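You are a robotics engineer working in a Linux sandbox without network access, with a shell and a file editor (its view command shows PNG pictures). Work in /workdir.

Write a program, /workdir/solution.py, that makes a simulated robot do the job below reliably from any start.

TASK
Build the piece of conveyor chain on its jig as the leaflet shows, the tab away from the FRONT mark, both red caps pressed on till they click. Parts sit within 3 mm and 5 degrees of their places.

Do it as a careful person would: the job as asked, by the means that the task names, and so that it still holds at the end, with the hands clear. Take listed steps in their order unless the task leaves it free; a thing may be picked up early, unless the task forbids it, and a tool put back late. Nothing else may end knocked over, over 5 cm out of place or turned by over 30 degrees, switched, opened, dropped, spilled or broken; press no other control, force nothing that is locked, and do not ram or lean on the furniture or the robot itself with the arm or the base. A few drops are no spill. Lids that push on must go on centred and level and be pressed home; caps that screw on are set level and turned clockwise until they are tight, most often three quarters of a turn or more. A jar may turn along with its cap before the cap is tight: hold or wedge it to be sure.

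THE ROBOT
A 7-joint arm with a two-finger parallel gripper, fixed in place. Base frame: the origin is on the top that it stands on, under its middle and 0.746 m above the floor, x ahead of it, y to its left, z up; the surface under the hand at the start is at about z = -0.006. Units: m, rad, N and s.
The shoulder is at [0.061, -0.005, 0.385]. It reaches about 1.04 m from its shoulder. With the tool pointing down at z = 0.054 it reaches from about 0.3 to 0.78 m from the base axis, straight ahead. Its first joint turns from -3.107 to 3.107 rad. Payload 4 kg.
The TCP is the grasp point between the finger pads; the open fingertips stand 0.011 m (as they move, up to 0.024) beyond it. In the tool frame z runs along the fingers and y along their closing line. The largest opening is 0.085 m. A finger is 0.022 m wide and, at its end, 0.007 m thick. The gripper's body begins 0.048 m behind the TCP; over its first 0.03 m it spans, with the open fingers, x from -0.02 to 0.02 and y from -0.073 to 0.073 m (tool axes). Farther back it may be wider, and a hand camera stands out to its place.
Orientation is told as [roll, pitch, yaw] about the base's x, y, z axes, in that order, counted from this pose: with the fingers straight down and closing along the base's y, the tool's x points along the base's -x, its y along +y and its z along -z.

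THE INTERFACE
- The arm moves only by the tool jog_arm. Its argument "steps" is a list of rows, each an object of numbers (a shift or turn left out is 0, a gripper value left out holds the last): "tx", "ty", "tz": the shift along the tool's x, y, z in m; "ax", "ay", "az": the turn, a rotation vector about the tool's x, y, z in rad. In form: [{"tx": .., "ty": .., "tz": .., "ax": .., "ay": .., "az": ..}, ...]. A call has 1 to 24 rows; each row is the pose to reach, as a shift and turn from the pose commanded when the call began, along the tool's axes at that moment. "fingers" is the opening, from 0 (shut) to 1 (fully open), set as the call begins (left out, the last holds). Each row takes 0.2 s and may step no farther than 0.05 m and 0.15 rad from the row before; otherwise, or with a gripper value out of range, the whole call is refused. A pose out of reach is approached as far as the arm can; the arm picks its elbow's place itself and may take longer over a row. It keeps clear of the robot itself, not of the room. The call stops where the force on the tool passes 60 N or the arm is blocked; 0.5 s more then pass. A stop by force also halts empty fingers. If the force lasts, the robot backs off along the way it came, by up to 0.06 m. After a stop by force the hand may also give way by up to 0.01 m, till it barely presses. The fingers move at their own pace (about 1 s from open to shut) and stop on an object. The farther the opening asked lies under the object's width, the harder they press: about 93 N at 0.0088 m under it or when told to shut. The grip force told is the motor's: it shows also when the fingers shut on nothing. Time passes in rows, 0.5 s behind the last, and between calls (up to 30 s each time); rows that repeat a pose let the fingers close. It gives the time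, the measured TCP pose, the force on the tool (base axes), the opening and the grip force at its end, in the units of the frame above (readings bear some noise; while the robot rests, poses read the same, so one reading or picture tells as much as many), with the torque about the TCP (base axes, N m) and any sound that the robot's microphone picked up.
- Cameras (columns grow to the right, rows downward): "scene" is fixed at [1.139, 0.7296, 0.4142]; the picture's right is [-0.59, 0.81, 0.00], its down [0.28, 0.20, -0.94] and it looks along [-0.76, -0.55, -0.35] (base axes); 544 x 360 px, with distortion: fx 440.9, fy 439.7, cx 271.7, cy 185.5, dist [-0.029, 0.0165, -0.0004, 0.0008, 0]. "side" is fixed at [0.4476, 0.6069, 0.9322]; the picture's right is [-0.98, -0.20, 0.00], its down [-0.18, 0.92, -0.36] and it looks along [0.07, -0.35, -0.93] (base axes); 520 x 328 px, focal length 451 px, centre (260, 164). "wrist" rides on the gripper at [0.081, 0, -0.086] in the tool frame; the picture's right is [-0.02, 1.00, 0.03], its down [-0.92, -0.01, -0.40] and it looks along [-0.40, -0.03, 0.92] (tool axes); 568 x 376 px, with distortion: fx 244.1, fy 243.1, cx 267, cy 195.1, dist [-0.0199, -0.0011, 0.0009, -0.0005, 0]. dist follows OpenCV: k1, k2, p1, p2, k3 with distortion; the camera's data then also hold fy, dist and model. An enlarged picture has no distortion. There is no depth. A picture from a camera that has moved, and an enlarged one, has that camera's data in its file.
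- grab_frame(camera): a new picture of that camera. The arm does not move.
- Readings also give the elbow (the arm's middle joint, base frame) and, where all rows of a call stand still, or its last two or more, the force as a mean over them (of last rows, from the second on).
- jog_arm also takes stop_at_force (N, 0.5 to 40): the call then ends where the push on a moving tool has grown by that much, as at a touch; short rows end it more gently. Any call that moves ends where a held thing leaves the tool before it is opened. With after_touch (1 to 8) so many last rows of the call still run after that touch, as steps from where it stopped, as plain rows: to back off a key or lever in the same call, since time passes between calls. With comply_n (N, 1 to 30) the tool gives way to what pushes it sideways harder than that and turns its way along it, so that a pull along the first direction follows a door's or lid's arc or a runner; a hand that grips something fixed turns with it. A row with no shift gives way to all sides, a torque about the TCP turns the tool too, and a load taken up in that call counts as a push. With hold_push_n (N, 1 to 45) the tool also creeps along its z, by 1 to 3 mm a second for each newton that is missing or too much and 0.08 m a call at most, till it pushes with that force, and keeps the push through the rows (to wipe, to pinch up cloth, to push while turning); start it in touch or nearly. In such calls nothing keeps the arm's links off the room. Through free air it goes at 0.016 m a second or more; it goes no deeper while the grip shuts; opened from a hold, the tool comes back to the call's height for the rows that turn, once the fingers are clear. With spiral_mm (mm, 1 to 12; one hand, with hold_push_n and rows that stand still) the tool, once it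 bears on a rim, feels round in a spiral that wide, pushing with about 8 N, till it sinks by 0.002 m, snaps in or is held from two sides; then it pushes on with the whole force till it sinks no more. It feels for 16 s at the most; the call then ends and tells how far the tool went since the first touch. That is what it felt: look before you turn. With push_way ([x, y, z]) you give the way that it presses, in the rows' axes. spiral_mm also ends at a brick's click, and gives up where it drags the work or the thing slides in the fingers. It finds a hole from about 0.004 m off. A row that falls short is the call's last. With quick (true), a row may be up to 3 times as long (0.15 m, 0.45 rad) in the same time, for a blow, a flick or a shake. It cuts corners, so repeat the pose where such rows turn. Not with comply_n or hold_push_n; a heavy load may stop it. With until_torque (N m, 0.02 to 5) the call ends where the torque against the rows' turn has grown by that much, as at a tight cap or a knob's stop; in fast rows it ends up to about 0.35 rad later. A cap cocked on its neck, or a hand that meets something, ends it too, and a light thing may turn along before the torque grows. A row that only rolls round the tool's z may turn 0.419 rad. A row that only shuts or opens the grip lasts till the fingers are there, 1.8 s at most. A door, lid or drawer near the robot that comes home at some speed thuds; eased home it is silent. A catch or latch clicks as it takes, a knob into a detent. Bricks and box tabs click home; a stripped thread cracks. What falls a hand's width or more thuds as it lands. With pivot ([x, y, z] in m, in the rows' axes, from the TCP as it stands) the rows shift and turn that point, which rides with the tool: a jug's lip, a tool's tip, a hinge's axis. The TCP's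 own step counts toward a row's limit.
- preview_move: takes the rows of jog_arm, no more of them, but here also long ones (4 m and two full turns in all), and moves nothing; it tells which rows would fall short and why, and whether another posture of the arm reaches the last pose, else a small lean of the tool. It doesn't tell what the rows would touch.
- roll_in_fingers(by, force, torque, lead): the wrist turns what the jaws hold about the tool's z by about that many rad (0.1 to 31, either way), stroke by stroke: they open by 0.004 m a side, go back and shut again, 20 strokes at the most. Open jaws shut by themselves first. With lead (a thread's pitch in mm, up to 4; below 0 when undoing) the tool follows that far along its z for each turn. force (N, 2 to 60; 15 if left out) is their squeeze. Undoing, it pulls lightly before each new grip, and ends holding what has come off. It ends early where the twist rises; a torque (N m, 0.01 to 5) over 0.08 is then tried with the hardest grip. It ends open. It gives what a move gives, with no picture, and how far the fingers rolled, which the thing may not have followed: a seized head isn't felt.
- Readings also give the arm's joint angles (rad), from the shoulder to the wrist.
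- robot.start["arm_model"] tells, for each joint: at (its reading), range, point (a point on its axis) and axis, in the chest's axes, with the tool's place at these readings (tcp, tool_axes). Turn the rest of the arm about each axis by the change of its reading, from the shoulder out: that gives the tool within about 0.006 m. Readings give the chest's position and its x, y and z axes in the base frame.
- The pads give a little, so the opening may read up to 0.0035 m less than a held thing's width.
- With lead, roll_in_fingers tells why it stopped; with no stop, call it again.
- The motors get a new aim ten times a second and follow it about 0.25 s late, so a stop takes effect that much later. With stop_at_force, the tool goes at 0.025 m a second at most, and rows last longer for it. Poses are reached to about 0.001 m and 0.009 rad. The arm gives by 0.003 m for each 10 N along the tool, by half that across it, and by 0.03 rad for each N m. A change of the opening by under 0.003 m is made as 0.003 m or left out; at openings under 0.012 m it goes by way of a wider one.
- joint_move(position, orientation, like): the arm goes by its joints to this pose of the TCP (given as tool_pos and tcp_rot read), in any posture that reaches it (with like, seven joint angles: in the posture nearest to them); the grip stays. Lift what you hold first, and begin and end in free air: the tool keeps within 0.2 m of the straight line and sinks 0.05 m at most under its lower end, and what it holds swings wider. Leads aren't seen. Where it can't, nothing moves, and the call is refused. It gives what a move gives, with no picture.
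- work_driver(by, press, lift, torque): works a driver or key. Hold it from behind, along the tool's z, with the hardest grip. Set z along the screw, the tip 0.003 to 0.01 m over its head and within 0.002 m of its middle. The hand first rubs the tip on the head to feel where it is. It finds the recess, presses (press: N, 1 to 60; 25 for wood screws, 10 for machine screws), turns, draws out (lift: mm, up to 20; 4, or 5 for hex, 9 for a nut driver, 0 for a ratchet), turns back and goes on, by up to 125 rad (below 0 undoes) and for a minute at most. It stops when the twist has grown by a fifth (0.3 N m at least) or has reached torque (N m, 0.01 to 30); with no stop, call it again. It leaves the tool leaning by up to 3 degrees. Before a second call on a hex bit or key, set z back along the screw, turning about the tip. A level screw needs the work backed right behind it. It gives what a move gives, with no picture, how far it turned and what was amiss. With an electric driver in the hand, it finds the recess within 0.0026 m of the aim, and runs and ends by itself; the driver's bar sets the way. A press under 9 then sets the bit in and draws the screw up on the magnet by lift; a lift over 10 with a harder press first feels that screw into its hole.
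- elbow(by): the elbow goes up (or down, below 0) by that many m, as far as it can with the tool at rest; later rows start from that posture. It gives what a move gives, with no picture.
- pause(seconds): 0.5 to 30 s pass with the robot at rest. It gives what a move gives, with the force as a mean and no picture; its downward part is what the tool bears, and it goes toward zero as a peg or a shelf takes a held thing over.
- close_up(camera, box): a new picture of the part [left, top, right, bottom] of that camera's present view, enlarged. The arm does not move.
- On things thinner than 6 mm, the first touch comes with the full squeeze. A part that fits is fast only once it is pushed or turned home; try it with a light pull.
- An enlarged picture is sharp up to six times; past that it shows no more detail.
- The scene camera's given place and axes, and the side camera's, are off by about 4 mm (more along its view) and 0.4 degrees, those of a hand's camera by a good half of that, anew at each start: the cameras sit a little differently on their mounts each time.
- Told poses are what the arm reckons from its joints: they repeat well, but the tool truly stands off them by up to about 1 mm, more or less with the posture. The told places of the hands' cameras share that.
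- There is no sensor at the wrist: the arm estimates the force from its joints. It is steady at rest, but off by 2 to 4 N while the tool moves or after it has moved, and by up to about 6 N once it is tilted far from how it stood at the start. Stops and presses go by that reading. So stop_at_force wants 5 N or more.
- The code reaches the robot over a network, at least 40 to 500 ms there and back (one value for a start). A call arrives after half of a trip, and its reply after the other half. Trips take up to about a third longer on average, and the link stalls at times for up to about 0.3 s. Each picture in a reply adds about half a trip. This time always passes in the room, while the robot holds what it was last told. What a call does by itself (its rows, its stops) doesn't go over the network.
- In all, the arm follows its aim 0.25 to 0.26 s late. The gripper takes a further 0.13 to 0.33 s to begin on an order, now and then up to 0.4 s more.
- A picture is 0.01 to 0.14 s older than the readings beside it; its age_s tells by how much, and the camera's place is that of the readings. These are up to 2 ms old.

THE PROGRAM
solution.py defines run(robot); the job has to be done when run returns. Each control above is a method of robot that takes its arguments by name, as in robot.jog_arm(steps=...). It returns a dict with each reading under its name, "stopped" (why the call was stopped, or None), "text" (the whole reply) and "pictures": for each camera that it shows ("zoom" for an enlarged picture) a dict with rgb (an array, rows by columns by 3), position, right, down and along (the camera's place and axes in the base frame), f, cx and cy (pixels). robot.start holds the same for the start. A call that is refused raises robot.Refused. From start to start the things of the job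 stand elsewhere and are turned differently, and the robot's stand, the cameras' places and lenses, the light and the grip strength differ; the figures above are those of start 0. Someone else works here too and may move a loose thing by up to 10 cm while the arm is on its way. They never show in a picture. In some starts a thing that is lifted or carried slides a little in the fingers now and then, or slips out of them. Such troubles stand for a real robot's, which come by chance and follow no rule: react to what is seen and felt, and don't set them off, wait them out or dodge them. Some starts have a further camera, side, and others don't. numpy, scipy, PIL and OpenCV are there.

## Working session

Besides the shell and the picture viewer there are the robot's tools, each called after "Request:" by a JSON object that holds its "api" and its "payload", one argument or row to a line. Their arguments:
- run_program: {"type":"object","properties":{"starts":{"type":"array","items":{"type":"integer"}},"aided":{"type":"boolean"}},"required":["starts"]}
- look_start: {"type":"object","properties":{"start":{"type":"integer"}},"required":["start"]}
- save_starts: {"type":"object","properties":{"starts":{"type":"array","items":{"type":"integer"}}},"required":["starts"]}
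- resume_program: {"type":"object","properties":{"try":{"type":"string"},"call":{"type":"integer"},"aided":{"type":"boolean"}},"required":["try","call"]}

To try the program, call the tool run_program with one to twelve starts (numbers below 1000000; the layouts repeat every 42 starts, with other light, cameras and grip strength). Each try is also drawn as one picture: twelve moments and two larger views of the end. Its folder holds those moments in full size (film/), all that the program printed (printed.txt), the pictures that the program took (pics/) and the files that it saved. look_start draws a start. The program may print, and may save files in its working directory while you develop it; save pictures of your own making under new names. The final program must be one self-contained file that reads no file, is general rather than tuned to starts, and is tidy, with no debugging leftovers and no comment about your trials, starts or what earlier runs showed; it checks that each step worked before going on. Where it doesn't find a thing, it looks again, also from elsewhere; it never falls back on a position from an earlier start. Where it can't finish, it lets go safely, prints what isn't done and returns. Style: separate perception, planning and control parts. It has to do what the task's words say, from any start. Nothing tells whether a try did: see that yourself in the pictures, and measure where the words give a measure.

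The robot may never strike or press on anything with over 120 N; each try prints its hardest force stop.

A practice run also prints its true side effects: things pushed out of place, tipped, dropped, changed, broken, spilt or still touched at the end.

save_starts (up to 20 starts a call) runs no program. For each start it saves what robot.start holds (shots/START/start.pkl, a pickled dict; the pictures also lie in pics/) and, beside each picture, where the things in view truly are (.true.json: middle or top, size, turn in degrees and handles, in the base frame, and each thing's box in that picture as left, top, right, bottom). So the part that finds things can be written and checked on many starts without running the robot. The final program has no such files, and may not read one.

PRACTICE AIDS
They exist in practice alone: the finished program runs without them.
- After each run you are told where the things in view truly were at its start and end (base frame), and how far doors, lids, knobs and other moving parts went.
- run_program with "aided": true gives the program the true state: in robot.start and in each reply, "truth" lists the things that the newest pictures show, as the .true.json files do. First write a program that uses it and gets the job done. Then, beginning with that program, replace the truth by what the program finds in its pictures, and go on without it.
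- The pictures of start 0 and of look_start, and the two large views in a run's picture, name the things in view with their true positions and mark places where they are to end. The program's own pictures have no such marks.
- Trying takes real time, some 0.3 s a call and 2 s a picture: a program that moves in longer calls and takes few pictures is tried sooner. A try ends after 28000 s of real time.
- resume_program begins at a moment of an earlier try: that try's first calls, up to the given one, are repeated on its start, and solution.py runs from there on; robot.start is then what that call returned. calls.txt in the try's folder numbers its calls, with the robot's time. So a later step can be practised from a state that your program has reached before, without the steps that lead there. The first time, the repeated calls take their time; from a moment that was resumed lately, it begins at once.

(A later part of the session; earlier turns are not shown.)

```bash
cd /workdir && cat src/80_build.py
```

```text
# =============================================================================
# Control: the job
# =============================================================================


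def seek_jig(arm):
    """Looks down from above, first where the fixed camera shows small things, then all round."""
    hint = guess_work_centre(View(arm.robot.start["pictures"]["scene"]))
    azimuth = arm.reach.azimuth(arm.pose[:3, 3] if hint is None else hint)
    arm.move(shifted(arm.pose, z=max(0.42 - arm.pose[2, 3], 0)))
    side = np.pi + np.copysign(np.pi / 2, arm.reading["joint angles"][6])
    for distance, sweep in product((0.62, 0.52), (0, 0.4, -0.4, 0.9, -0.9, 1.5, -1.5)):
        centre = turn(z=azimuth + sweep) @ (0.55, 0, 0)
        arm.move(viewpoints(arm.reach, arm.mount, centre, distance, [azimuth + sweep + side], 9 * DEG)[0])
        if (jig := find_jig(arm.look(), centre)) is not None:
            yield jig


def measure_jig(arm, jig):
    """Measures camera and jig from four sides, and their height by a touch. Gives the scene, or None."""
    uprights = sorted((make_pose(jig.position, tool_axes(yaw_of(jig.pose) + k * np.pi / 2)) for k in range(4)),
                      key=arm.reach.twist, reverse=bool(arm.reach.twist(arm.pose) > 0))
    arm.move(shifted(uprights[0], z=0.4))
    views = []
    for tool in uprights:
        distance, slant = (0.27, 15 * DEG) if abs(tool[:3, 0] @ jig.pose[:3, 0]) > 0.7 else (0.19, 22 * DEG)
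        arm.move(viewpoints(arm.reach, arm.mount, jig.position, distance, [yaw_and_lean(tool)[0]], slant)[0])
        views.append(arm.look(jig.corners, 0.012))
    mount, jig, support = calibrate(views, arm.mount, jig)
    block = jig.to_world((0, 0, JIG.solids[1].z1))
    above = make_pose(block + (0, 0, 0.075), uprights[2][:3, :3])
    if support > 0.45:
        arm.move(above, fingers=0.0)
        arm.move(shifted(above, z=-0.035))
        if not arm.move(shifted(above, z=-0.07), 0.002, stop_at_force=6):
            arm.settle()
            error = arm.pose[2, 3] - fingertip_depth(0) - block[2]
            if abs(error) < 0.01:
                arm.move(above)
                arm.mount = shifted(mount, z=-error)
                return Scene(jig.at(shifted(jig.pose, z=error)), Palette(views, jig))
    arm.move(shifted(arm.aim, z=0.42 - arm.aim[2, 3]), fingers=1.0)
    return None


@dataclass
class Hold:
    """The part in the fingers. `body`, and its pose as it was `taken`, are in the tool frame."""
    kind: Kind
    body: Body
    width: float
    taken: np.ndarray

    @property
    def secure(self):
        return self.body.position[2] - self.taken[2, 3] < 0.006


class Builder:
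    """Fetches the parts one by one and sets them on the jig."""

    def __init__(self, arm, scene):
        self.arm, self.scene = arm, scene
        self.hold = None
        self.shunned = []

    # ----- getting about -----

    def travel(self, goal):
        load = [Body(hand_envelope(round(self.arm.opening, 3), 0.0), np.eye(4))]
        load += [self.hold.body] if self.hold else []
        route = plan_route(Room(self.scene), self.arm.path, self.arm.aim, goal, load)
        return all(self.arm.move(pose) for pose in route)

    def require(self, arrived):
        if self.hold and not self.arm.grips(self.hold.width):
            raise Trouble(f"the {self.hold.kind.name} slipped out of the fingers")
        if not arrived:
            raise Trouble("the arm did not get where it was sent")

    def look_from_above(self, point, distance, yaws):
        tool = plan_view_pose(Room(self.scene), self.arm.reach, self.arm.mount, point, distance, yaws)
        if tool is not None:
            self.travel(tool)
            self.arm.set_opening(FULL_OPENING)
            self.arm.raise_elbow()
        return tool is not None

    # ----- finding -----

    def survey(self, fallen=None, distance=0.44, ys=(0.0,)):
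        """Looks over the whole work area, strip by strip."""
        jig, sights = self.scene.jig, []
        yaws = sorted((yaw_of(jig.pose), yaw_of(jig.pose) + np.pi),
                      key=lambda yaw: abs(self.arm.reach.twist(make_pose(jig.position, tool_axes(yaw)))))
        for y, x in product(ys, (-0.33, -0.11, 0.11, 0.33)):
            centre = transform(jig.pose, (x, y, 0))
            if self.look_from_above(centre, distance, yaws[:1]) or self.look_from_above(centre, distance, yaws[1:]):
                strip = transform(jig.pose, grid((x - 0.15, x + 0.15), (y - 0.25, y + 0.25), [0]))
                sights.append((self.arm.look(strip), centre))
        if self.scene.leaflet is None:
            self.scene.leaflet = find_leaflet([view for view, _ in sights], self.scene.palette, jig)
        for view, centre in sights:
            self.scene.update(view, centre, 0.2, 0.3, fallen)

    def look_at_patch(self, point, half, spin=0.0):
        """A picture of the patch round a point, with the hand turned by about the spin from how it stands."""
        point = np.array([*point[:2], self.scene.floor])
        yaw = yaw_and_lean(self.arm.aim)[0] + spin
        self.look_from_above(point, 2 * half, yaw + np.array([0, 1, -1, 2, -2, 3, -3, 4]) * np.pi / 4)
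        return self.arm.look(point + half * np.array([(1, 0, 0), (-1, 0, 0), (0, 1, 0), (0, -1, 0)]))

    def look_about(self, point, half, fallen=None, spin=0.0):
        view = self.look_at_patch(point, half, spin)
        self.scene.update(view, point, half, half, fallen)
        return view

    def look_all_round(self, point, half, kind):
        """Looks from three sides for a part that has fallen onto other things."""
        views = [self.look_at_patch(point, half + 0.06, spin * DEG) for spin in (0, 120, 120)]
        self.scene.add_strewn(views, kind, point, half)

    def clear_up_doubts(self, kind):
        """Looks from several sides at the parts of the kind that showed poorly or seem propped up."""
        doubtful = [part for part in self.scene.loose if part.kind is kind and (part.flat or part.merit < SURE_MERIT)]
        for part in sorted(doubtful, key=lambda part: -part.merit)[:2]:
            if part in self.scene.loose:
                self.look_all_round(middle_of(part.body), 0.06, kind)

    def search(self, kind, lost_at):
        """Looks ever more widely till all loose parts of the kind are known, however they lie."""
        scene, stages = self.scene, []
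        if lost_at is not None:
            stages += [partial(self.look_about, lost_at, 0.15, kind),
                       partial(self.look_about, lost_at, 0.2, kind, np.pi / 2),
                       partial(self.look_all_round, lost_at, 0.09, kind)]
        fixtures = [*scene.jig.to_world(grid((-70, 70), [0], [0]))] + ([scene.rest.position] if scene.rest else [])
        stages += [partial(self.survey, kind),
                   *[partial(self.look_all_round, point, 0.1, kind) for point in fixtures],
                   partial(self.survey, kind, 0.36, (-0.2, 0.1))]
        for stage in stages:
            stage()
            self.clear_up_doubts(kind)
            if not scene.lacks(kind):
                return

    def find(self, kind, lost_at=None):
        """A loose part of the kind, freshly seen, with the picture that shows it."""
        if lost_at is not None or self.scene.lacks(kind):
            self.search(kind, lost_at)
        place = self.scene.jig.position if lost_at is None else lost_at
        for _ in range(4):
            part = self.scene.nearest(kind, place)
            if part is None:
                break
            place = part.body.position
            view = self.look_about(place, 0.12)
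            part = self.scene.nearest(kind, place)
            if part is not None and norm(part.body.position - place) < 0.04:
                return part, view
            if self.scene.lacks(kind):
                self.search(kind, place)
        raise Missing(f"no loose {kind.name} is to be seen")

    # ----- picking -----

    def line_up(self, part, seat, view):
        """Brings the open hand before the part, till a close look bears the plan out."""
        arm, scene = self.arm, self.scene
        for _ in range(4):
            grasp = (plan_grasp(scene, arm.reach, part, scene.seated(seat), arm.aim, self.shunned)
                     or plan_grasp(scene, arm.reach, part, None, arm.aim, self.shunned, SKEWS))
            if grasp is None:
                self.drag(part)
                raise Trouble(f"the fingers can't get at the {part.kind.name}")
            self.shunned.append(grasp.tool)
            arm.set_opening(grasp.opening)
            self.require(self.travel(grasp.tool @ make_pose((0, 0, -APPROACH))))
            seen = scene.refit_part(arm.look(part.body.corners, 0.008), part, [view])
            if seen.merit < GOOD_MERIT - ASKEW_PENALTY:
                scene.loose.remove(part)
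                raise Trouble(f"the {part.kind.name} is no longer where it was seen")
            motion = seen.body.pose @ inv(part.body.pose)
            change = norm(seen.body.corners - part.body.corners, axis=1).max()
            part.body, part.flat = seen.body, seen.flat
            if change < 0.003:
                return replace(grasp, tool=motion @ grasp.tool)
            self.shunned.pop()
        raise Trouble(f"the {part.kind.name} looks different each time")

    def drag(self, part):
        """Sets the shut fingers on a part that they can't get round, and draws it into the open."""
        arm = self.arm
        if plan := plan_drag(self.scene, arm.reach, part, self.shunned):
            tool, shift = plan
            self.shunned.append(tool)
            arm.set_opening(0)
            self.require(self.travel(shifted(tool, z=0.02)))
            arm.push(shifted(tool, z=-0.003), 7)
            arm.move(shifted(arm.aim, *shift), 0.004, stop_at_force=22)

    def pick(self, part, grasp):
        arm = self.arm
        self.require(arm.move(grasp.tool @ make_pose((0, 0, 0.003 - APPROACH))))
        if arm.push(grasp.tool, 8) > 0.002:
            raise Trouble(f"the fingers met something beside the {part.kind.name}")
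        arm.close_on(grasp.width)
        if not arm.grips(grasp.width) or arm.opening > grasp.width + 0.002 and grasp.square:
            raise Trouble(f"the fingers did not close on the {part.kind.name}")
        self.scene.loose.remove(part)
        self.hold = Hold(part.kind, part.body.at(grasp.held), grasp.width, grasp.held)
        if grasp.square:
            self.shunned.pop()
        self.require(arm.move(shifted(arm.aim, z=0.025), 0.01))
        self.check_hold()

    def check_hold(self):
        """Measures how the part sits in the fingers."""
        hold = self.hold
        view = self.arm.look(hold.body.at(self.arm.pose @ hold.body.pose).corners, 0.008)
        guess = hold.body.at(view.hand.pose @ hold.body.pose)
        seen = self.scene.fit_held(view, hold.kind, guess, slack=False)
        if seen.merit < 0.8 or norm(seen.body.corners - guess.corners, axis=1).max() > 0.0015:
            seen = max(seen, self.scene.fit_held(view, hold.kind, guess, slack=True), key=lambda part: part.merit)
        if seen.merit < 0.45:
            raise Trouble(f"the {hold.kind.name} can't be made out in the fingers")
        hold.body = seen.body.at(inv(view.hand.pose) @ seen.body.pose)

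    def let_go(self, opening):
        """Opens the fingers and draws them back."""
        self.hold = None
        self.arm.set_opening(opening)
        self.arm.move(self.arm.aim @ make_pose((0, 0, -0.05)), 0.015)

    def lay_down(self):
        """Sets the held part on a free patch of the bench, to be taken up anew."""
        arm, hold = self.arm, self.hold
        tool = plan_laying_down(self.scene, arm.reach, hold.kind, hold.body, hold.width, arm.aim)
        if tool is None:
            raise Trouble(f"there is no room to put the {hold.kind.name} down")
        self.require(self.travel(shifted(tool, z=0.02)))
        arm.push(shifted(tool, z=-0.002), 6)
        self.scene.loose.append(Part(hold.kind, hold.body.at(tool @ hold.body.pose), GOOD_MERIT))
        self.let_go(opening_for(max(hold.width, arm.opening), 2 * MM))

    # ----- placing -----

    def hover(self, seat):
        """Holds the part over its seat. Gives the tool's pose for the seated part and the opening, or None."""
        arm, scene, hold = self.arm, self.scene, self.hold
        target = scene.seated(seat)
        height = max(body.corners[:, 2].max() for body in scene.assembly()) + 0.012 - target.corners[:, 2].min()
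        for _ in range(4):
            target = scene.seated(seat)
            release = plan_release(Room(scene), arm.reach, hold.kind, target, hold.body.pose, hold.width, arm.aim)
            if release is None or not hold.secure:
                return None
            pose, opening = release
            planned = pose @ inv(hold.body.pose)
            self.require(self.travel(shifted(planned, z=height)))
            nearby = scene.jig.to_world(grid(np.clip((seat.x - 90, seat.x + 90), -125, 125), (-40, 40), [12]))
            scene.refit_jig(arm.look(nearby, 0.004), [hold.body.at(arm.pose @ hold.body.pose)])
            self.check_hold()
            tool = scene.seated(seat).pose @ inv(target.pose) @ pose @ inv(hold.body.pose)
            if norm(tool[:3, 3] - planned[:3, 3]) < 0.003 and angle_between(tool, planned) < 3 * DEG:
                self.require(arm.move(shifted(tool, z=height - 0.006)))
                return tool, opening
        return None

    def insert(self, seat, tool):
        """Feels the part onto its pins and slides it down to its seat."""
        arm = self.arm
        entry = (seat.entry - seat.z) * MM * self.scene.jig.scale
        middle = make_pose(self.scene.seated(seat).position)

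        def height():
            return arm.pose[2, 3] - tool[2, 3]

        for twist in (0, 0.8 * DEG, -0.8 * DEG):
            aimed = middle @ level_pose((0, 0, 0), twist) @ inv(middle) @ tool
            arm.push(shifted(aimed, z=entry + 0.002), 10)
            arm.move(shifted(arm.aim, z=-0.006), 0.002)
            if height() > entry - 0.0022:
                arm.feel_round(10)
            self.require(True)
            if height() < entry - 0.0022:
                break
            arm.move(shifted(arm.pose, z=0.002))
        else:
            raise Trouble(f"the {seat.kind.name} does not go on")
        slack = 0.004 if seat.kind is CAPS else 0.0015
        arm.push(shifted(arm.aim, z=tool[2, 3] - 0.0015 - arm.aim[2, 3]), 15)
        if height() > slack:
            arm.feel_round(20)
        if height() > slack:
            raise Trouble(f"the {seat.kind.name} jams on its way down")

    def press_cap(self, seat):
        """Presses on the cap with the shut fingers. Tells whether it clicked."""
        arm, cap = self.arm, self.scene.seated(seat)
        top = (*cap.position[:2], cap.corners[:, 2].max() + fingertip_depth(0))
        tool = min((make_pose(top, tool_axes(yaw_of(cap.pose) + k * np.pi / 2)) for k in range(4)),
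                   key=lambda tool: arm.reach.strain(tool) + 0.1 * angle_between(tool, arm.aim))
        self.require(self.travel(shifted(tool, z=0.025)))
        arm.set_opening(0)
        arm.push(tool, 8)
        clicked = arm.press_till_click()
        arm.move(shifted(tool, z=0.04), 0.015)
        return clicked

    def place(self, seat):
        """Sets the held part on its seat. Tells whether the hand fitted there, holding it as it did."""
        found = self.hover(seat)
        if found is None:
            return False
        tool, opening = found
        self.arm.clicked = False
        self.insert(seat, tool)
        if seat.kind is CAPS:
            self.arm.press_till_click()
        self.arm.ease_off()
        self.scene.built.append(seat)
        self.let_go(opening)
        return True

    def inspect(self, seat):
        """The part on its seat as it shows. Looks from elsewhere too if it doesn't seem to sit well."""
        arm, scene, fits = self.arm, self.scene, []
        for spin in (0, np.pi / 2, np.pi / 2):
            if spin:
                yaw = yaw_and_lean(arm.aim)[0]
                self.look_from_above(scene.seated(seat).position, 0.19, [yaw + spin, yaw - 2 * spin])
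                scene.refit_jig(arm.look(scene.jig.corners))
            fits.append(scene.fit_seated(arm.look(scene.seated(seat).corners, 0.012 + 0.012 * spin), seat))
            if scene.sits_well(fits[-1], seat):
                return fits[-1]
        return best_of(fits)

    def confirm(self, seat):
        """Makes sure that the part just let go sits home. One that doesn't counts as loose again."""
        clicked = seat.kind is not CAPS or self.arm.clicked or self.press_cap(seat)
        part = self.inspect(seat)
        if not (clicked and self.scene.sits_well(part, seat)):
            self.scene.built.remove(seat)
            self.scene.loose += [part] if part.merit > GOOD_MERIT else []
            raise Trouble(f"the {seat.kind.name} " + ("does not sit right" if clicked else "did not click"))

    # ----- the steps -----

    def recover(self):
        """Gets the hand free and empty after a mishap. Gives where the part in work was last."""
        arm = self.arm
        place = arm.pose[:3, 3]
        if self.hold and arm.grips(self.hold.width):
            arm.move(shifted(arm.pose, z=0.03), 0.01)
            try:
                self.lay_down()
                return arm.pose[:3, 3]
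            except Trouble:
                place = arm.pose[:3, 3]
                if arm.grips(self.hold.width):
                    arm.push(shifted(arm.aim, z=self.scene.floor - arm.aim[2, 3]), 6)
        self.let_go(opening_for(arm.opening, 2 * MM))
        return place

    def install(self, seat):
        self.shunned, lost_at = [], None
        reason = f"the {seat.kind.name} can't be brought into a fitting grip"
        for _ in range(16):
            try:
                part, view = self.find(seat.kind, lost_at)
                grasp = self.line_up(part, seat, view)
                self.pick(part, grasp)
                if grasp.square and self.place(seat):
                    return self.confirm(seat)
                self.lay_down()
                self.shunned, lost_at = [], self.arm.pose[:3, 3]
            except Trouble as trouble:
                reason, lost_at = str(trouble), self.recover()
                print(f"Trying again: {reason}.")
        raise Missing(reason)


def run(robot):
    arm = Arm(robot)
    scene = next(filter(None, (measure_jig(arm, jig) for jig in seek_jig(arm))), None)
    if scene is None:
        print("Nothing is built: the jig was not found.")
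        return
    builder = Builder(arm, scene)
    try:
        builder.survey()
        for seat in SEATS:
            builder.install(seat)
        print("The chain is built.")
    except Missing as reason:
        left = ", ".join(seat.kind.name for seat in SEATS if seat not in scene.built)
        print(f"Stopped because {reason}. Not fitted: {left}.")
    arm.move(shifted(arm.aim, z=0.1))
```

```bash
cd /workdir && cat src/10_geom.py src/20_shapes.py src/25_kinds.py
```

```text
"""Builds a piece of conveyor chain on its jig.

The file has four parts: geometry and shapes, perception, planning, control.
Lengths are in metres, except in the shapes, which are drawn in millimetres.
Poses are 4 x 4 matrices in the base frame unless their name says otherwise.
"""
from dataclasses import dataclass, field, replace
from functools import cached_property, lru_cache, partial
from itertools import product

import cv2
import numpy as np
from scipy import ndimage
from scipy.optimize import least_squares
from scipy.spatial.transform import Rotation

# =============================================================================
# Geometry
# =============================================================================

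MM = 0.001
DEG = np.pi / 180
TOOL_DOWN = np.diag([-1.0, 1.0, -1.0])
inv = np.linalg.inv
norm = np.linalg.norm


def make_pose(position=(0, 0, 0), axes=None):
    pose = np.eye(4)
    pose[:3, 3] = position
    if axes is not None:
        pose[:3, :3] = axes
    return pose


def turn(x=0.0, y=0.0, z=0.0):
    """The rotation matrix of a rotation vector."""
    return cv2.Rodrigues(np.array([x, y, z], float))[0]


def turn_vector(axes):
    return Rotation.from_matrix(axes).as_rotvec()


def level_pose(position, yaw=0.0):
    return make_pose(position, turn(z=yaw))


def shifted(pose, x=0.0, y=0.0, z=0.0):
    """The pose moved along the axes of the frame that it is given in."""
    return make_pose((x, y, z)) @ pose


def transform(pose, points):
    return np.asarray(points, float) @ pose[:3, :3].T + pose[:3, 3]


def wrap(angle):
    return (angle + np.pi) % (2 * np.pi) - np.pi


def unit(vectors):
    return vectors / np.maximum(norm(vectors, axis=-1, keepdims=True), 1e-12)


def yaw_of(pose):
    return np.arctan2(pose[1, 0], pose[0, 0])


def tilt_of(pose):
    """The angle between the pose's z and the vertical."""
    return np.arccos(np.clip(pose[2, 2], -1, 1))


def turn_between(start, end):
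    """The rotation vector of the shortest turn from one direction to another."""
    axis = np.cross(start, end)
    return unit(axis) * np.arctan2(norm(axis), np.dot(start, end))


def angle_between(pose, other):
    return norm(turn_vector(pose[:3, :3].T @ other[:3, :3]))


def grid(*axes):
    return np.stack(np.meshgrid(*axes, indexing="ij"), -1).reshape(-1, len(axes))


@dataclass
class Prism:
    """An upright prism on a rounded rectangle: a box, a link plate or a cylinder.

    The rectangle has the half sides a and b and is grown by r all round. `taper`
    takes that much off r at the top, and `sink` is the radius of a countersink in
    each end. `rims` names the edges that show in a picture: "b" the bottom rim,
    "t" the top rim, "s" the upright outlines.
    """
    z0: float
    z1: float
    r: float = 0.0
    a: float = 0.0
    b: float = 0.0
    x: float = 0.0
    y: float = 0.0
    taper: float = 0.0
    sink: float = 0.0
    rims: str = "bts"
    colour: str = ""

    def distance(self, points):
        dx = np.abs(points[..., 0] - self.x) - self.a
        dy = np.abs(points[..., 1] - self.y) - self.b
        z = points[..., 2]
        side = np.hypot(np.maximum(dx, 0), np.maximum(dy, 0)) + np.minimum(np.maximum(dx, dy), 0) - self.r
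        if self.taper:
            side = side + self.taper * np.clip((z - self.z0) / (self.z1 - self.z0), 0, 1)
        end = np.maximum(self.z0 - z, z - self.z1)
        if self.sink:
            end = end + 1.3 * (np.hypot(dx, dy) < self.sink)
        return np.hypot(np.maximum(side, 0), np.maximum(end, 0)) + np.minimum(np.maximum(side, end), 0)

    def rim(self, top):
        """Points on the top or bottom rim, and the rim's direction at each."""
        r, z = (self.r - self.taper, self.z1) if top else (self.r, self.z0)
        points, tangents = [], []
        corners = np.array([(1, 1), (-1, 1), (-1, -1), (1, -1), (1, 1)]) * (self.a, self.b)
        for k in range(4):
            angles = (k + _fractions(np.pi / 2 * r)) * np.pi / 2
            outward = np.c_[np.cos(angles), np.sin(angles)]
            points.append(corners[k] + r * outward)
            tangents.append(outward[:, ::-1] * (-1, 1))
            side = corners[k + 1] - corners[k]
            steps = _fractions(norm(side))[:, None]
            points.append(corners[k] + r * unit(side)[::-1] * (1, -1) + steps * side)
            tangents.append(np.tile(unit(side), (len(steps), 1)))
        points, tangents = np.vstack(points) + (self.x, self.y), np.vstack(tangents)
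        return np.c_[points, np.full(len(points), z)], np.c_[tangents, np.zeros(len(points))]

    def outline(self, eye):
        """Points on the upright outlines as seen from the eye, and their direction."""
        if self.r == 0:
            feet = grid((-self.a, self.a), (-self.b, self.b))
        else:
            dx, dy = eye[0] - self.x, eye[1] - self.y
            spread = np.arccos(min(self.r / max(np.hypot(dx, dy), 1e-6), 1))
            angles = np.arctan2(dy, dx) + np.array([-spread, spread])
            feet = self.r * np.c_[np.cos(angles), np.sin(angles)]
        heights = self.z0 + (self.z1 - self.z0) * _fractions(self.z1 - self.z0)
        points = np.array([(self.x + x, self.y + y, z) for x, y in feet for z in heights])
        return points, np.tile((0.0, 0.0, 1.0), (len(points), 1))

    def skin(self):
        """Points on the faces that are wide enough to show their colour."""
        points, tangents = self.rim(True)
        found = [np.zeros((0, 3))]
        if self.r - self.taper > 5:
            found.append(points[::2] + 3 * np.cross((0, 0, 1), tangents[::2]))
            found.append(found[-1] - (0, 0, self.z1 - self.z0))
        if self.z1 - self.z0 > 10:
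            found += [points[::2] - (0, 0, share * (self.z1 - self.z0)) for share in (0.25, 0.75)]
        return np.vstack(found)

    def hides(self, points, eye, margin):
        """Which of the points lie behind the prism (grown by the margin), seen from the eye?"""
        middle = np.array([self.x, self.y, (self.z0 + self.z1) / 2])
        half = np.array([self.a + self.r, self.b + self.r, (self.z1 - self.z0) / 2]) + margin
        rays = eye - points + 1e-9
        low, high = (middle - half - points) / rays, (middle + half - points) / rays
        enter = np.maximum(np.minimum(low, high).max(1), 0)
        leave = np.minimum(np.maximum(low, high).min(1), 1)
        hidden = leave > enter
        steps = np.linspace(enter[hidden], leave[hidden], 12, axis=1)[:, 1:-1, None]
        hidden[hidden] = (self.distance(points[hidden, None] + steps * rays[hidden, None]) < margin).any(1)
        return hidden


def _fractions(length):
    """Where to sample an edge of this length: long edges are sampled more thinly."""
    count = int(np.ceil(2.2 * np.sqrt(max(length, 0))))
    return (np.arange(count) + 0.5) / max(count, 1)


@dataclass
class Shape:
    """Solid prisms, with `marks` (holes and prints) that only add edges."""
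    solids: list
    marks: list = field(default_factory=list)

    def distance(self, points):
        return np.min([solid.distance(points) for solid in self.solids], axis=0)

    def hides(self, points, eye, margin=-0.05):
        return np.any([solid.hides(points, eye, margin) for solid in self.solids], axis=0)

    @cached_property
    def rims(self):
        found = [prism.rim(rim == "t") for prism in self.solids + self.marks for rim in prism.rims if rim != "s"]
        return np.vstack([f[0] for f in found]), np.vstack([f[1] for f in found])

    @cached_property
    def corners(self):
        """Points on every rim of every solid: their hull is the shape's."""
        return np.vstack([solid.rim(top)[0] for solid in self.solids for top in (False, True)])

    @cached_property
    def skin(self):
        found = [(solid.skin(), solid.colour) for solid in self.solids if solid.colour]
        return np.vstack([f[0] for f in found]), np.concatenate([[f[1]] * len(f[0]) for f in found])

    def visible_edges(self, eye):
        """Points on the edges that face the eye, and the edges' directions."""
        found = [self.rims] + [solid.outline(eye) for solid in self.solids if "s" in solid.rims]
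        points, tangents = np.vstack([f[0] for f in found]), np.vstack([f[1] for f in found])
        seen = ~self.hides(points, eye)
        return points[seen], tangents[seen]


@dataclass
class Body:
    """A shape at a pose. `scale` is its true size against the drawn one."""
    shape: Shape
    pose: np.ndarray
    scale: float = 1.0

    @property
    def position(self):
        return self.pose[:3, 3]

    @property
    def corners(self):
        return self.to_world(self.shape.corners)

    def at(self, pose):
        return Body(self.shape, pose, self.scale)

    def to_world(self, points):
        return transform(self.pose, np.asarray(points, float) * self.scale * MM)

    def to_drawing(self, points):
        return (points - self.position) @ self.pose[:3, :3] / (self.scale * MM)

    def distance(self, points):
        return self.shape.distance(self.to_drawing(points)) * self.scale * MM

    def hides(self, points, eye, margin):
        return self.shape.hides(self.to_drawing(points), self.to_drawing(eye), margin)


def gap_between(body, other):
    return min(body.distance(other.corners).min(), other.distance(body.corners).min())

# =============================================================================
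# Shapes (millimetres, for a pitch of 50)
# =============================================================================


def pair(x, *args, **kwargs):
    return [Prism(*args, x=side * x, **kwargs) for side in (-1, 1)]


def rings(xs, heights, r, y=0.0):
    return [Prism(z, z, r, x=x, y=y, rims="t") for x in xs for z in heights]


def link_plate(r, colour):
    return Prism(0, 4, r, a=25, rims="bt", colour=colour)


PIN_LINK = Shape([link_plate(13, "yellow"), *pair(25, -3.8, 0, 6.8, rims=""),
                  *pair(25, 4, 45.1, 4.95, rims="bs"), *pair(25, 45.1, 48.1, 4.95, taper=1.45, rims="t")])
BUSH_LINK = Shape([link_plate(15, "black"), *pair(25, 4, 28.5, 7.97, sink=6.4, colour="yellow"),
                   *pair(25, 28.5, 29.2, 7.97, taper=0.7, sink=6.4, rims="")],
                  rings((-25, 25), (28,), 5.2) + rings((-25, 25), (0,), 7.9))
ROLLER = Shape([Prism(0, 20.3, 16.47, sink=9.5),
                Prism(20.3, 20.8, 16.47, taper=0.5, sink=9.5, rims="t", colour="steel")],
               rings((0,), (1.3, 19.5), 8.2))
INNER_PLATE = Shape([link_plate(15, "black")], rings((-25, 25), (0, 4), 8.25))
TAB_PLATE = Shape([link_plate(13, "yellow"), Prism(0, 23.55, a=13.9, b=1.95, y=20.05),
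                   Prism(0, 4.2, a=13.9, b=4, y=16, rims="")],
                  rings((-25, 25), (0, 4), 5.15))
CAP = Shape([Prism(0, 14.3, 8.52, sink=6.2, colour="red"), Prism(14.3, 16.85, 8.52, taper=2.5, rims="t", colour="red")],
            rings((0,), (1.2,), 5.0))

# The jig's origin is on the bench under its middle; the FRONT label is on its -y side.
JIG_LABEL = Prism(12, 12, a=25.1, b=6.6, y=-29, rims="t", colour="paper")
JIG = Shape([Prism(0, 11.7, a=124.6, b=39.8, rims="t", colour="blue"), Prism(11.7, 25.8, a=42, b=10.5),
             *pair(75, 11.7, 30, 10.8), *pair(75, 30, 49.1, 4.85, rims="bs"),
             *pair(75, 49.1, 52.1, 4.85, taper=1.4, rims="t"),
             *pair(112, 11.7, 17, 5.5, y=27, rims=""), *pair(112, 11.7, 17, 5.5, y=-27, rims="")],
            [JIG_LABEL, *rings((-25, 25), (25.8,), 7.25),
             *rings((-112, 112), (13,), 7.7, y=27.1), *rings((-112, 112), (13,), 7.7, y=-27.1)])

REST_BOARD, REST_TOP = 7.4, 16.0
REST = Shape([Prism(0, REST_BOARD, a=49.5, b=93, colour="wood"), *pair(10.9, REST_BOARD, REST_TOP, a=3.8, b=86)])

# The robot's own pedestal, plate, column and pole.
STAND = Body(Shape([Prism(-20, 68, 105), Prism(68, 102, a=107, b=174, x=15, y=43),
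                    Prism(102, 450, 50, x=60), Prism(102, 600, 30, x=-60, y=165)]), np.eye(4))

FULL_OPENING = 0.085


def fingertip_depth(opening):
    """How far the fingertips stand beyond the TCP: they swing out as they close."""
    return np.sqrt(0.057 ** 2 - (opening / 2 - 0.005) ** 2) - 0.0324


def hand_shape(opening):
    """Fingers, linkage and palm in the tool frame."""
    inner, tip = opening / 2 / MM, fingertip_depth(opening) / MM
    solids = [Prism(-150, -48, r=20, b=22)]
    for side in (-1, 1):
        solids += [Prism(tip - 38, tip, a=11, b=3.75, y=side * (inner + 3.75)),
                   Prism(tip - 38, tip - 12, a=7, b=3, y=side * (inner + 10.5)),
                   Prism(-95, tip - 38, a=19, b=15, y=side * (inner + 17))]
    return Shape(solids)


@lru_cache(maxsize=None)
def hand_envelope(opening, margin, closed=None):
    """The room that hand, camera and wrist take, with a margin to the sides, and as the fingers close."""
    solids = hand_shape(opening).solids + [Prism(-112, -72, a=18, b=14, x=83), Prism(-150, -85, 38),
                                           Prism(-195, -112, a=28, b=46, x=62),
                                           *[Prism(z - 70, z, 50) for z in (-150, -220, -290)]]
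    grown = [replace(solid, r=solid.r + margin / MM) for solid in solids]
    return Shape(grown + (hand_shape(closed).solids[1:] if closed else []))

@dataclass
class Grip:
    """A way to pinch a part: the pads close across the line from `start` to `end` (mm).

    `closing` is the closing direction in the part's frame, or None where any direction
    across the line will do. `rank` is what the planner counts against this grip.
    """
    start: tuple
    end: tuple
    width: float
    closing: tuple = None
    rank: float = 0.0


@dataclass(eq=False)
class Kind:
    """A sort of part. It looks the same after a turn by `period` about its z (0: any turn).

    `lies` are the rolls about its x, in degrees, at which it can rest on a flat top.
    """
    name: str
    shape: Shape
    colour: str
    period: float
    lies: tuple
    grips: list
    two_sided: bool = False


ALONG, ACROSS, THROUGH = (1, 0, 0), (0, 1, 0), (0, 0, 1)


def face_grips(*xs):
    return [Grip((x, -12, 2), (x, 12, 2), 4, THROUGH, rank=2.0 + abs(x) / 50) for x in xs]


PIN_LINKS = Kind("pin link", PIN_LINK, "yellow", np.pi, (0, 31.5, 100.1, 180),
                 [Grip((0, 0, 22), (0, 0, 44), 59.9, ALONG),
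                  *[Grip((x, 0, 22), (x, 0, 44), 9.9, rank=0.6) for x in (-25, 25)],
                  Grip((-11, 0, 2), (11, 0, 2), 26, ACROSS, rank=0.3), *face_grips(0)])
BUSH_LINKS = Kind("bush link", BUSH_LINK, "black", np.pi, (0, 106, 180),
                  [Grip((0, 0, 11), (0, 0, 28), 66, ALONG),
                   *[Grip((x, 0, 11), (x, 0, 28), 16, rank=0.6) for x in (-25, 25)],
                   Grip((-11, 0, 2), (11, 0, 2), 30, ACROSS, rank=0.8),
                   *[Grip((x - 3, 0, 2), (x + 3, 0, 2), 30, ACROSS, rank=2.0) for x in (-23, 23)], *face_grips(0)])
ROLLERS = Kind("roller", ROLLER, "steel", 0, (0, 90), [Grip((0, 0, 7), (0, 0, 20), 33)], two_sided=True)
INNER_PLATES = Kind("inner plate", INNER_PLATE, "black", np.pi, (0,),
                    [Grip((x - 11, 0, 2), (x + 11, 0, 2), 30, ACROSS, rank=abs(x) / 25) for x in (0, -7, 7, -14, 14)]
                    + face_grips(0, -25, 25), two_sided=True)
TAB_PLATES = Kind("tab plate", TAB_PLATE, "yellow", 2 * np.pi, (0, -90, 147.8),
                  [Grip((0, 20.05, 10), (0, 20.05, 23), 3.9, ACROSS),
                   Grip((0, 20.05, 10), (0, 20.05, 23), 27.8, ALONG, rank=0.4),
                   *[Grip((x - 2, 0, 2), (x + 2, 0, 2), 26, ACROSS, rank=2.0) for x in (-25, 25)],
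                   *face_grips(0, -25, 25)])
CAPS = Kind("cap", CAP, "red", 0, (0, 90, 180), [Grip((0, 0, 6.5), (0, 0, 14), 17)])
KINDS = (PIN_LINKS, BUSH_LINKS, ROLLERS, INNER_PLATES, TAB_PLATES, CAPS)


@dataclass(eq=False)
class Seat:
    """A part's place in the jig's drawing. Its underside first meets what it goes on at `entry`."""
    kind: Kind
    x: float
    z: float
    entry: float


# The leaflet's steps 2 to 7.
SEATS = [Seat(PIN_LINKS, 0, 25.8, 29.6),
         *[Seat(BUSH_LINKS, x, 29.9, 73.9) for x in (-50, 50)],
         *[Seat(ROLLERS, x, 33.9, 59.1) for x in (-75, -25, 25, 75)],
         *[Seat(INNER_PLATES, x, 54.8, 59.1) for x in (-50, 50)],
         Seat(TAB_PLATES, 0, 59.1, 73.9),
         *[Seat(CAPS, x, 63.1, 73.9) for x in (-25, 25)]]
```

```bash
cd /workdir && cat src/30_view.py src/35_calib.py
```

```text
# =============================================================================
# Perception: pictures and edge fitting
# =============================================================================


def camera_pose(picture):
    axes = np.c_[picture["right"], picture["down"], picture["along"]]
    return make_pose(picture["position"], Rotation.from_matrix(axes).as_matrix())


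class View:
    """A picture with its camera. `hand` is the gripper as it stood then."""

    def __init__(self, picture, pose=None, hand=None):
        self.rgb = picture["rgb"]
        self.pose = camera_pose(picture) if pose is None else pose
        self.hand = hand
        self.focal = np.array([picture["f"], picture.get("fy", picture["f"])])
        self.centre = np.array([picture["cx"], picture["cy"]]) - 0.5
        self.size = np.array(self.rgb.shape[1::-1])
        self.reductions = {}

    @property
    def eye(self):
        return self.pose[:3, 3]

    @cached_property
    def tones(self):
        """Smoothed log intensities, in which light and colour cast are mere offsets."""
        return cv2.GaussianBlur(np.log(self.rgb.astype(np.float32) + 20), (0, 0), 0.9)

    @cached_property
    def gradients(self):
        return cv2.Sobel(self.tones, -1, 1, 0) / 8, cv2.Sobel(self.tones, -1, 0, 1) / 8

    def reduced(self, factor):
        """The same view with pixels about that many times as wide."""
        factor = int(round(factor))
        if factor <= 1:
            return self
        if factor not in self.reductions:
            width, height = self.size // factor
            rgb = cv2.resize(self.rgb[:height * factor, :width * factor], (width, height), interpolation=cv2.INTER_AREA)
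            (f, fy), (cx, cy) = self.focal / factor, (self.centre + 0.5) / factor
            self.reductions[factor] = View(dict(rgb=rgb, f=f, fy=fy, cx=cx, cy=cy), self.pose, self.hand)
        return self.reductions[factor]

    def project(self, points, pose=None):
        pose = self.pose if pose is None else pose
        local = (points - pose[:3, 3]) @ pose[:3, :3]
        return local[..., :2] / np.maximum(local[..., 2:], 1e-3) * self.focal + self.centre

    def on_plane(self, pixels, height):
        """Where the pixels' rays meet a level plane."""
        flat = (np.atleast_2d(pixels) - self.centre) / self.focal
        rays = np.c_[flat, np.ones(len(flat))] @ self.pose[:3, :3].T
        return self.eye + rays * (height - self.eye[2]) / np.minimum(rays[:, 2:], -1e-3)

    def pixel_size(self, point):
        """The width of a pixel at the point's distance."""
        return max((point - self.eye) @ self.pose[:3, 2], 0.02) / self.focal[0]

    def sees(self, points, covers=()):
        """Which points are in the frame and behind neither the hand nor one of the covers?"""
        pixels = self.project(points)
        seen = np.all((pixels > 3) & (pixels < self.size - 4), axis=1)
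        for body, margin in [(self.hand, 0.8)] * (self.hand is not None) + [(cover, 0.1) for cover in covers]:
            seen[seen] = ~body.hides(points[seen], self.eye, margin)
        return seen

    def edge_normals(self, points, tangents):
        pixels = self.project(points)
        along = unit(self.project(points + 1e-4 * tangents) - pixels)
        return pixels, along[:, ::-1] * (1, -1)

    def contrast(self, pixels, normals):
        """The change of colour across each edge point (rows) at each of its trial places (columns)."""
        across_x, across_y = (sample(image, pixels) for image in self.gradients)
        normals = normals.astype(np.float32)
        return across_x * normals[:, 0, None, None] + across_y * normals[:, 1, None, None]


def sample(image, pixels):
    return cv2.remap(image, pixels.astype(np.float32), None, cv2.INTER_LINEAR)


@dataclass
class Sighting:
    """Edge points of a drawing, and where one picture shows them."""
    view: View
    points: np.ndarray
    pixels: np.ndarray
    normals: np.ndarray

    def errors(self, body, camera=None):
        return ((self.view.project(body.to_world(self.points), camera) - self.pixels) * self.normals).sum(1)


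EDGE_FAINT, EDGE_BOLD, EDGE_STRONG = 0.025, 0.05, 0.12


def expected_edges(view, body, covers=()):
    """The body's edge points (in its drawing) that the view should show, with their directions."""
    points, tangents = body.shape.visible_edges(body.to_drawing(view.eye))
    seen = view.sees(body.to_world(points), covers)
    return points[seen], tangents[seen]


def match_edges(view, body, edges, reach, least=EDGE_FAINT):
    """Looks across each expected edge, as far as the reach, for the picture's own edge."""
    points, tangents = edges
    pixels, normals = view.edge_normals(body.to_world(points), tangents @ body.pose[:3, :3].T)
    if not len(points):
        return Sighting(view, points, pixels, normals)
    span = max(2, int(np.ceil(reach / view.pixel_size(body.position))))
    steps = np.arange(-span - 1, span + 2)
    line = pixels[:, None] + normals[:, None] * steps[None, :, None]
    beside = 1.5 * normals[:, None, ::-1] * (1, -1)
    strength = norm(sum(view.contrast(line + k * beside, normals) for k in (-1, 0, 1)), axis=2) / 3
    before, here, after = strength[:, :-2], strength[:, 1:-1], strength[:, 2:]
    merit = np.sqrt(np.minimum(here, EDGE_STRONG)) * np.exp(-(steps[1:-1] / span) ** 2)
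    merit[(here <= before) | (here < after) | (here < least)] = 0
    best = np.arange(len(points)), merit.argmax(1)
    bend = np.minimum(before[best] - 2 * here[best] + after[best], -1e-9)
    offset = steps[1:-1][best[1]] + 0.5 * (before[best] - after[best]) / bend
    found = merit[best] > 0
    return Sighting(view, points[found], (pixels + normals * offset[:, None])[found], normals[found])


def softened(errors, width):
    """Residuals whose squares give a Cauchy loss."""
    return np.sign(errors) * width * np.sqrt(np.log1p((errors / width) ** 2))


def freedom(x=0.0, y=0.0, z=0.0, roll=0.0, pitch=0.0, yaw=0.0, scale=0.0):
    """How far a fit may stray from its guess: millimetres, degrees and percent."""
    return np.array([x * MM, y * MM, z * MM, roll * DEG, pitch * DEG, yaw * DEG, scale / 100])


def varied(body, change, frame):
    """The body shifted and turned along the frame's axes, about its origin, and rescaled."""
    motion = frame @ make_pose(change[:3], turn(*change[3:6])) @ inv(frame)
    return Body(body.shape, motion @ body.pose, body.scale * (1 + change[6]))


def fit_edges(views, guess, spread, reaches, covers=(), frame=None):
    """Moves the guess till its edges lie on the pictures'. The reaches (mm) narrow step by step."""
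    frame = make_pose(guess.position) if frame is None else frame
    basis = np.diag(spread)[:, spread > 0]
    state, body = np.zeros(basis.shape[1]), guess
    for reach in reaches:
        sightings = [match_edges(view, body, expected_edges(view, body, covers), reach * MM) for view in views]
        widths = [max(0.7, 0.3 * reach * MM / view.pixel_size(body.position)) for view in views]

        def residuals(trial):
            moved = varied(guess, basis @ trial, frame)
            return np.concatenate([3 * trial] + [softened(s.errors(moved), w) / w for s, w in zip(sightings, widths)])

        state = least_squares(residuals, state, method="lm", max_nfev=6 * (len(state) + 1)).x
        body = varied(guess, basis @ state, frame)
    return body


def shown_edges(view, body, edges, least=EDGE_FAINT):
    """The normals of those of the edges that the picture shows just where they are expected."""
    tolerance = max(1.0, 0.25 * MM / view.pixel_size(body.position))
    sighting = match_edges(view, body, edges, 0.4 * MM, least)
    return sighting.normals[np.abs(sighting.errors(body)) < tolerance]


def edge_support(view, body, covers=()):
    """The share of the expected edges that the picture shows."""
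    edges = expected_edges(view, body, covers)
    return len(shown_edges(view, body, edges)) / max(len(edges[0]), 25)


def unclaimed(view, bodies):
    """An image that is 1 where an edge would belong to none of the bodies, and 0 elsewhere."""
    image = np.ones(view.size[::-1], np.float32)
    for body in bodies:
        points, tangents = expected_edges(view, body, [other for other in bodies if other is not body])
        strokes = view.project(body.to_world(np.stack([points - 3.5 * tangents, points + 3.5 * tangents], axis=1)))
        width = int(min(2.5 + 1.2 * MM / view.pixel_size(body.position), 12))
        cv2.polylines(image, list(np.round(strokes).astype(np.int32)), False, 0, width)
        for label in (mark for mark in body.shape.marks if mark.colour and len(points)):
            cv2.fillConvexPoly(image, np.round(view.project(body.to_world(label.rim(True)[0]))).astype(np.int32), 0)
    return image


def two_way_count(normals, weights):
    """The sum of the edges' weights (rows) if they run every way alike, and less the more they run one way."""
    xx, xy, yy = (normals[:, [0, 0, 1]] * normals[:, [0, 1, 1]]).T @ weights
    return 2 * np.sqrt(np.maximum(xx * yy - xy ** 2, 0))


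def own_support(view, body, covers, free):
    """As edge_support, but of bold edges in the free parts of the picture, and in both of its directions."""
    points, tangents = expected_edges(view, body, covers)
    pixels, normals = view.edge_normals(body.to_world(points), tangents @ body.pose[:3, :3].T)
    columns, rows = np.round(pixels).astype(int).T
    own = free[rows, columns] > 0
    shown = shown_edges(view, body, (points[own], tangents[own]), EDGE_BOLD)
    return two_way_count(shown, np.ones(len(shown))) / max(two_way_count(normals, own), 25)


def edge_scores(view, body, shifts, step, covers=()):
    """How much edge the picture has under the body at each of the shifts, which lie about a step apart."""
    points, tangents = expected_edges(view, body, covers)
    if len(points) < 12:
        return np.zeros(len(shifts))
    thin = slice(None, None, 1 + len(points) // 120)
    world = body.to_world(points[thin])
    _, normals = view.edge_normals(world, tangents[thin] @ body.pose[:3, :3].T)
    coarse = view.reduced(step / view.pixel_size(body.position) / 1.5)
    return boldness(coarse.contrast(coarse.project(world[:, None] + shifts), normals)).mean(0)


def boldness(contrast):
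    return np.sqrt(np.minimum(norm(contrast, axis=-1) / EDGE_STRONG, 1))


def slide_search(view, body, radius, step, covers=()):
    """Level shifts of the body within the radius, and their edge scores."""
    steps = np.arange(-round(radius / step), round(radius / step) + 1) * step
    shifts = grid(steps, steps, [0.0])
    return shifts, edge_scores(view, body, shifts, step, covers)


def plan_view(view, centre, half, cell):
    """The picture laid flat on the level plane through the centre: points, tones and what is seen."""
    steps = np.arange(-half, half, cell)
    points = grid(steps, steps, [0.0]) + centre
    shape = len(steps), len(steps)
    tones = sample(view.tones, view.project(points).reshape(*shape, 2))
    return points.reshape(*shape, 3), tones, view.sees(points).reshape(shape)


def greenness(tones):
    return tones[..., 1] - (tones[..., 0] + tones[..., 2]) / 2


def bench_mask(tones, seen):
    """The green top, as the greener of the two main populations of a plan view."""
    green = greenness(tones)
    level = np.percentile(green[seen], 88)
    return seen & (green > level - np.clip((level - np.percentile(green[seen], 10)) / 2, 0.04, 0.12))


def guess_work_centre(view):
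    """The middle of the small things that stand on the green top within reach, or None."""
    points, tones, seen = plan_view(view, (0.0, 0.0, 0.0), 1.0, 0.004)
    distance = norm(points, axis=2)
    top = ndimage.binary_opening(bench_mask(tones, seen & (distance > 0.25) & (distance < 1.0)))
    labels, count = ndimage.label(ndimage.binary_fill_holes(top) & ~top)
    sizes = np.bincount(labels.ravel())
    spots = [points[labels == k].mean(0) for k in range(1, count + 1) if 40 < sizes[k] < 2500]
    return np.median(spots, axis=0) if spots else None


def find_jig(view, centre):
    """The jig in a wide picture: a blue-grey bar amid green that the drawing fits. Or None."""
    cell = 0.005
    points, tones, seen = plan_view(view, (*centre[:2], 0.007), 0.55, cell)
    if seen.sum() < 2000:
        return None
    top = bench_mask(tones, seen)
    blueness = tones[..., 2] - tones[..., 1]
    blue = seen & ~top & (blueness > np.median(blueness[top]) + 0.1)
    offsets = grid(*[np.arange(-34, 35) * cell / MM] * 2, [5.0])
    candidates = []
    for yaw in np.arange(0, np.pi, 5 * DEG):
        gap = Prism(-999, 999, a=125, b=40).distance(offsets @ turn(z=yaw)).reshape(69, 69)
        inside, around = gap < 0, (gap > 0) & (gap < 30)
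        score = (cv2.filter2D(blue.astype(np.float32), -1, inside / inside.sum())
                 * cv2.filter2D(top.astype(np.float32), -1, around / around.sum()))
        where = np.unravel_index(score.argmax(), score.shape)
        candidates.append((score[where], yaw, points[where] - (0, 0, 0.012)))
    fits = []
    for _, yaw, position in sorted(candidates, key=lambda c: -c[0])[:3]:
        guess = facing_label(view, Body(JIG, level_pose(position, yaw), 1.02))
        fits.append(fit_edges([view], guess, freedom(20, 20, yaw=8, scale=6), (10, 8, 6, 4, 3, 2)))
    best = max(fits, key=lambda jig: edge_support(view, jig))
    return best if edge_support(view, best) > 0.5 and max(c[0] for c in candidates) > 0.3 else None


def facing_label(view, jig):
    """The jig, turned end for end if the bright FRONT label is on its other side."""
    patch = grid(np.linspace(-22, 22, 12), np.linspace(-5, 5, 5) + JIG_LABEL.y, [JIG_LABEL.z1])
    ways = [jig, jig.at(jig.pose @ level_pose((0, 0, 0), np.pi))]
    return max(ways, key=lambda way: sample(view.tones, view.project(way.to_world(patch))[None])[..., 0].mean())


def calibrate(views, mount, jig):
    """Fits the camera's mount and the jig's pose and size to pictures taken from several sides.

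    The mount's height along the tool stays as told, because upright views can't show it.
    Returns the mount, the jig and the edge support of the worst picture.
    """
    sightings = []
    for view in views:
        shifts, scores = slide_search(view, jig, 0.014, 0.002)
        alone = fit_edges([view], jig.at(shifted(jig.pose, *shifts[scores.argmax()])),
                          freedom(10, 10, 10, yaw=4, scale=2), (5, 4, 3, 2, 1))
        sightings.append(match_edges(view, alone, expected_edges(view, alone), MM))
    mount_spread, jig_spread = freedom(3, 3, 0, 0.3, 0.3, 0.3)[:6], freedom(30, 30, 30, yaw=10, scale=10)
    arm_spread = 0.25 * MM

    def unpack(state):
        change = state[:6] * mount_spread
        fitted = mount @ make_pose(change[:3] @ mount[:3, :3], turn(*change[3:]))
        cameras = [shifted(view.hand.pose @ fitted, *slack * arm_spread)
                   for view, slack in zip(views, state[13:].reshape(-1, 3))]
        return fitted, varied(jig, state[6:13] * jig_spread, make_pose(jig.position)), cameras

    def residuals(state):
        _, body, cameras = unpack(state)
        return np.concatenate([2 * state] + [softened(s.errors(body, c), 0.7) / 0.7 for s, c in zip(sightings, cameras)])

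    solution = np.zeros(13 + 3 * len(views))
    for _ in range(3):
        solution = least_squares(residuals, solution, method="lm").x
        found_mount, found_jig, poses = unpack(solution)
        for view, pose in zip(views, poses):
            view.pose = pose
        sightings = [match_edges(view, found_jig, expected_edges(view, found_jig), MM) for view in views]
    return found_mount, found_jig, min(edge_support(view, found_jig) for view in views)
```

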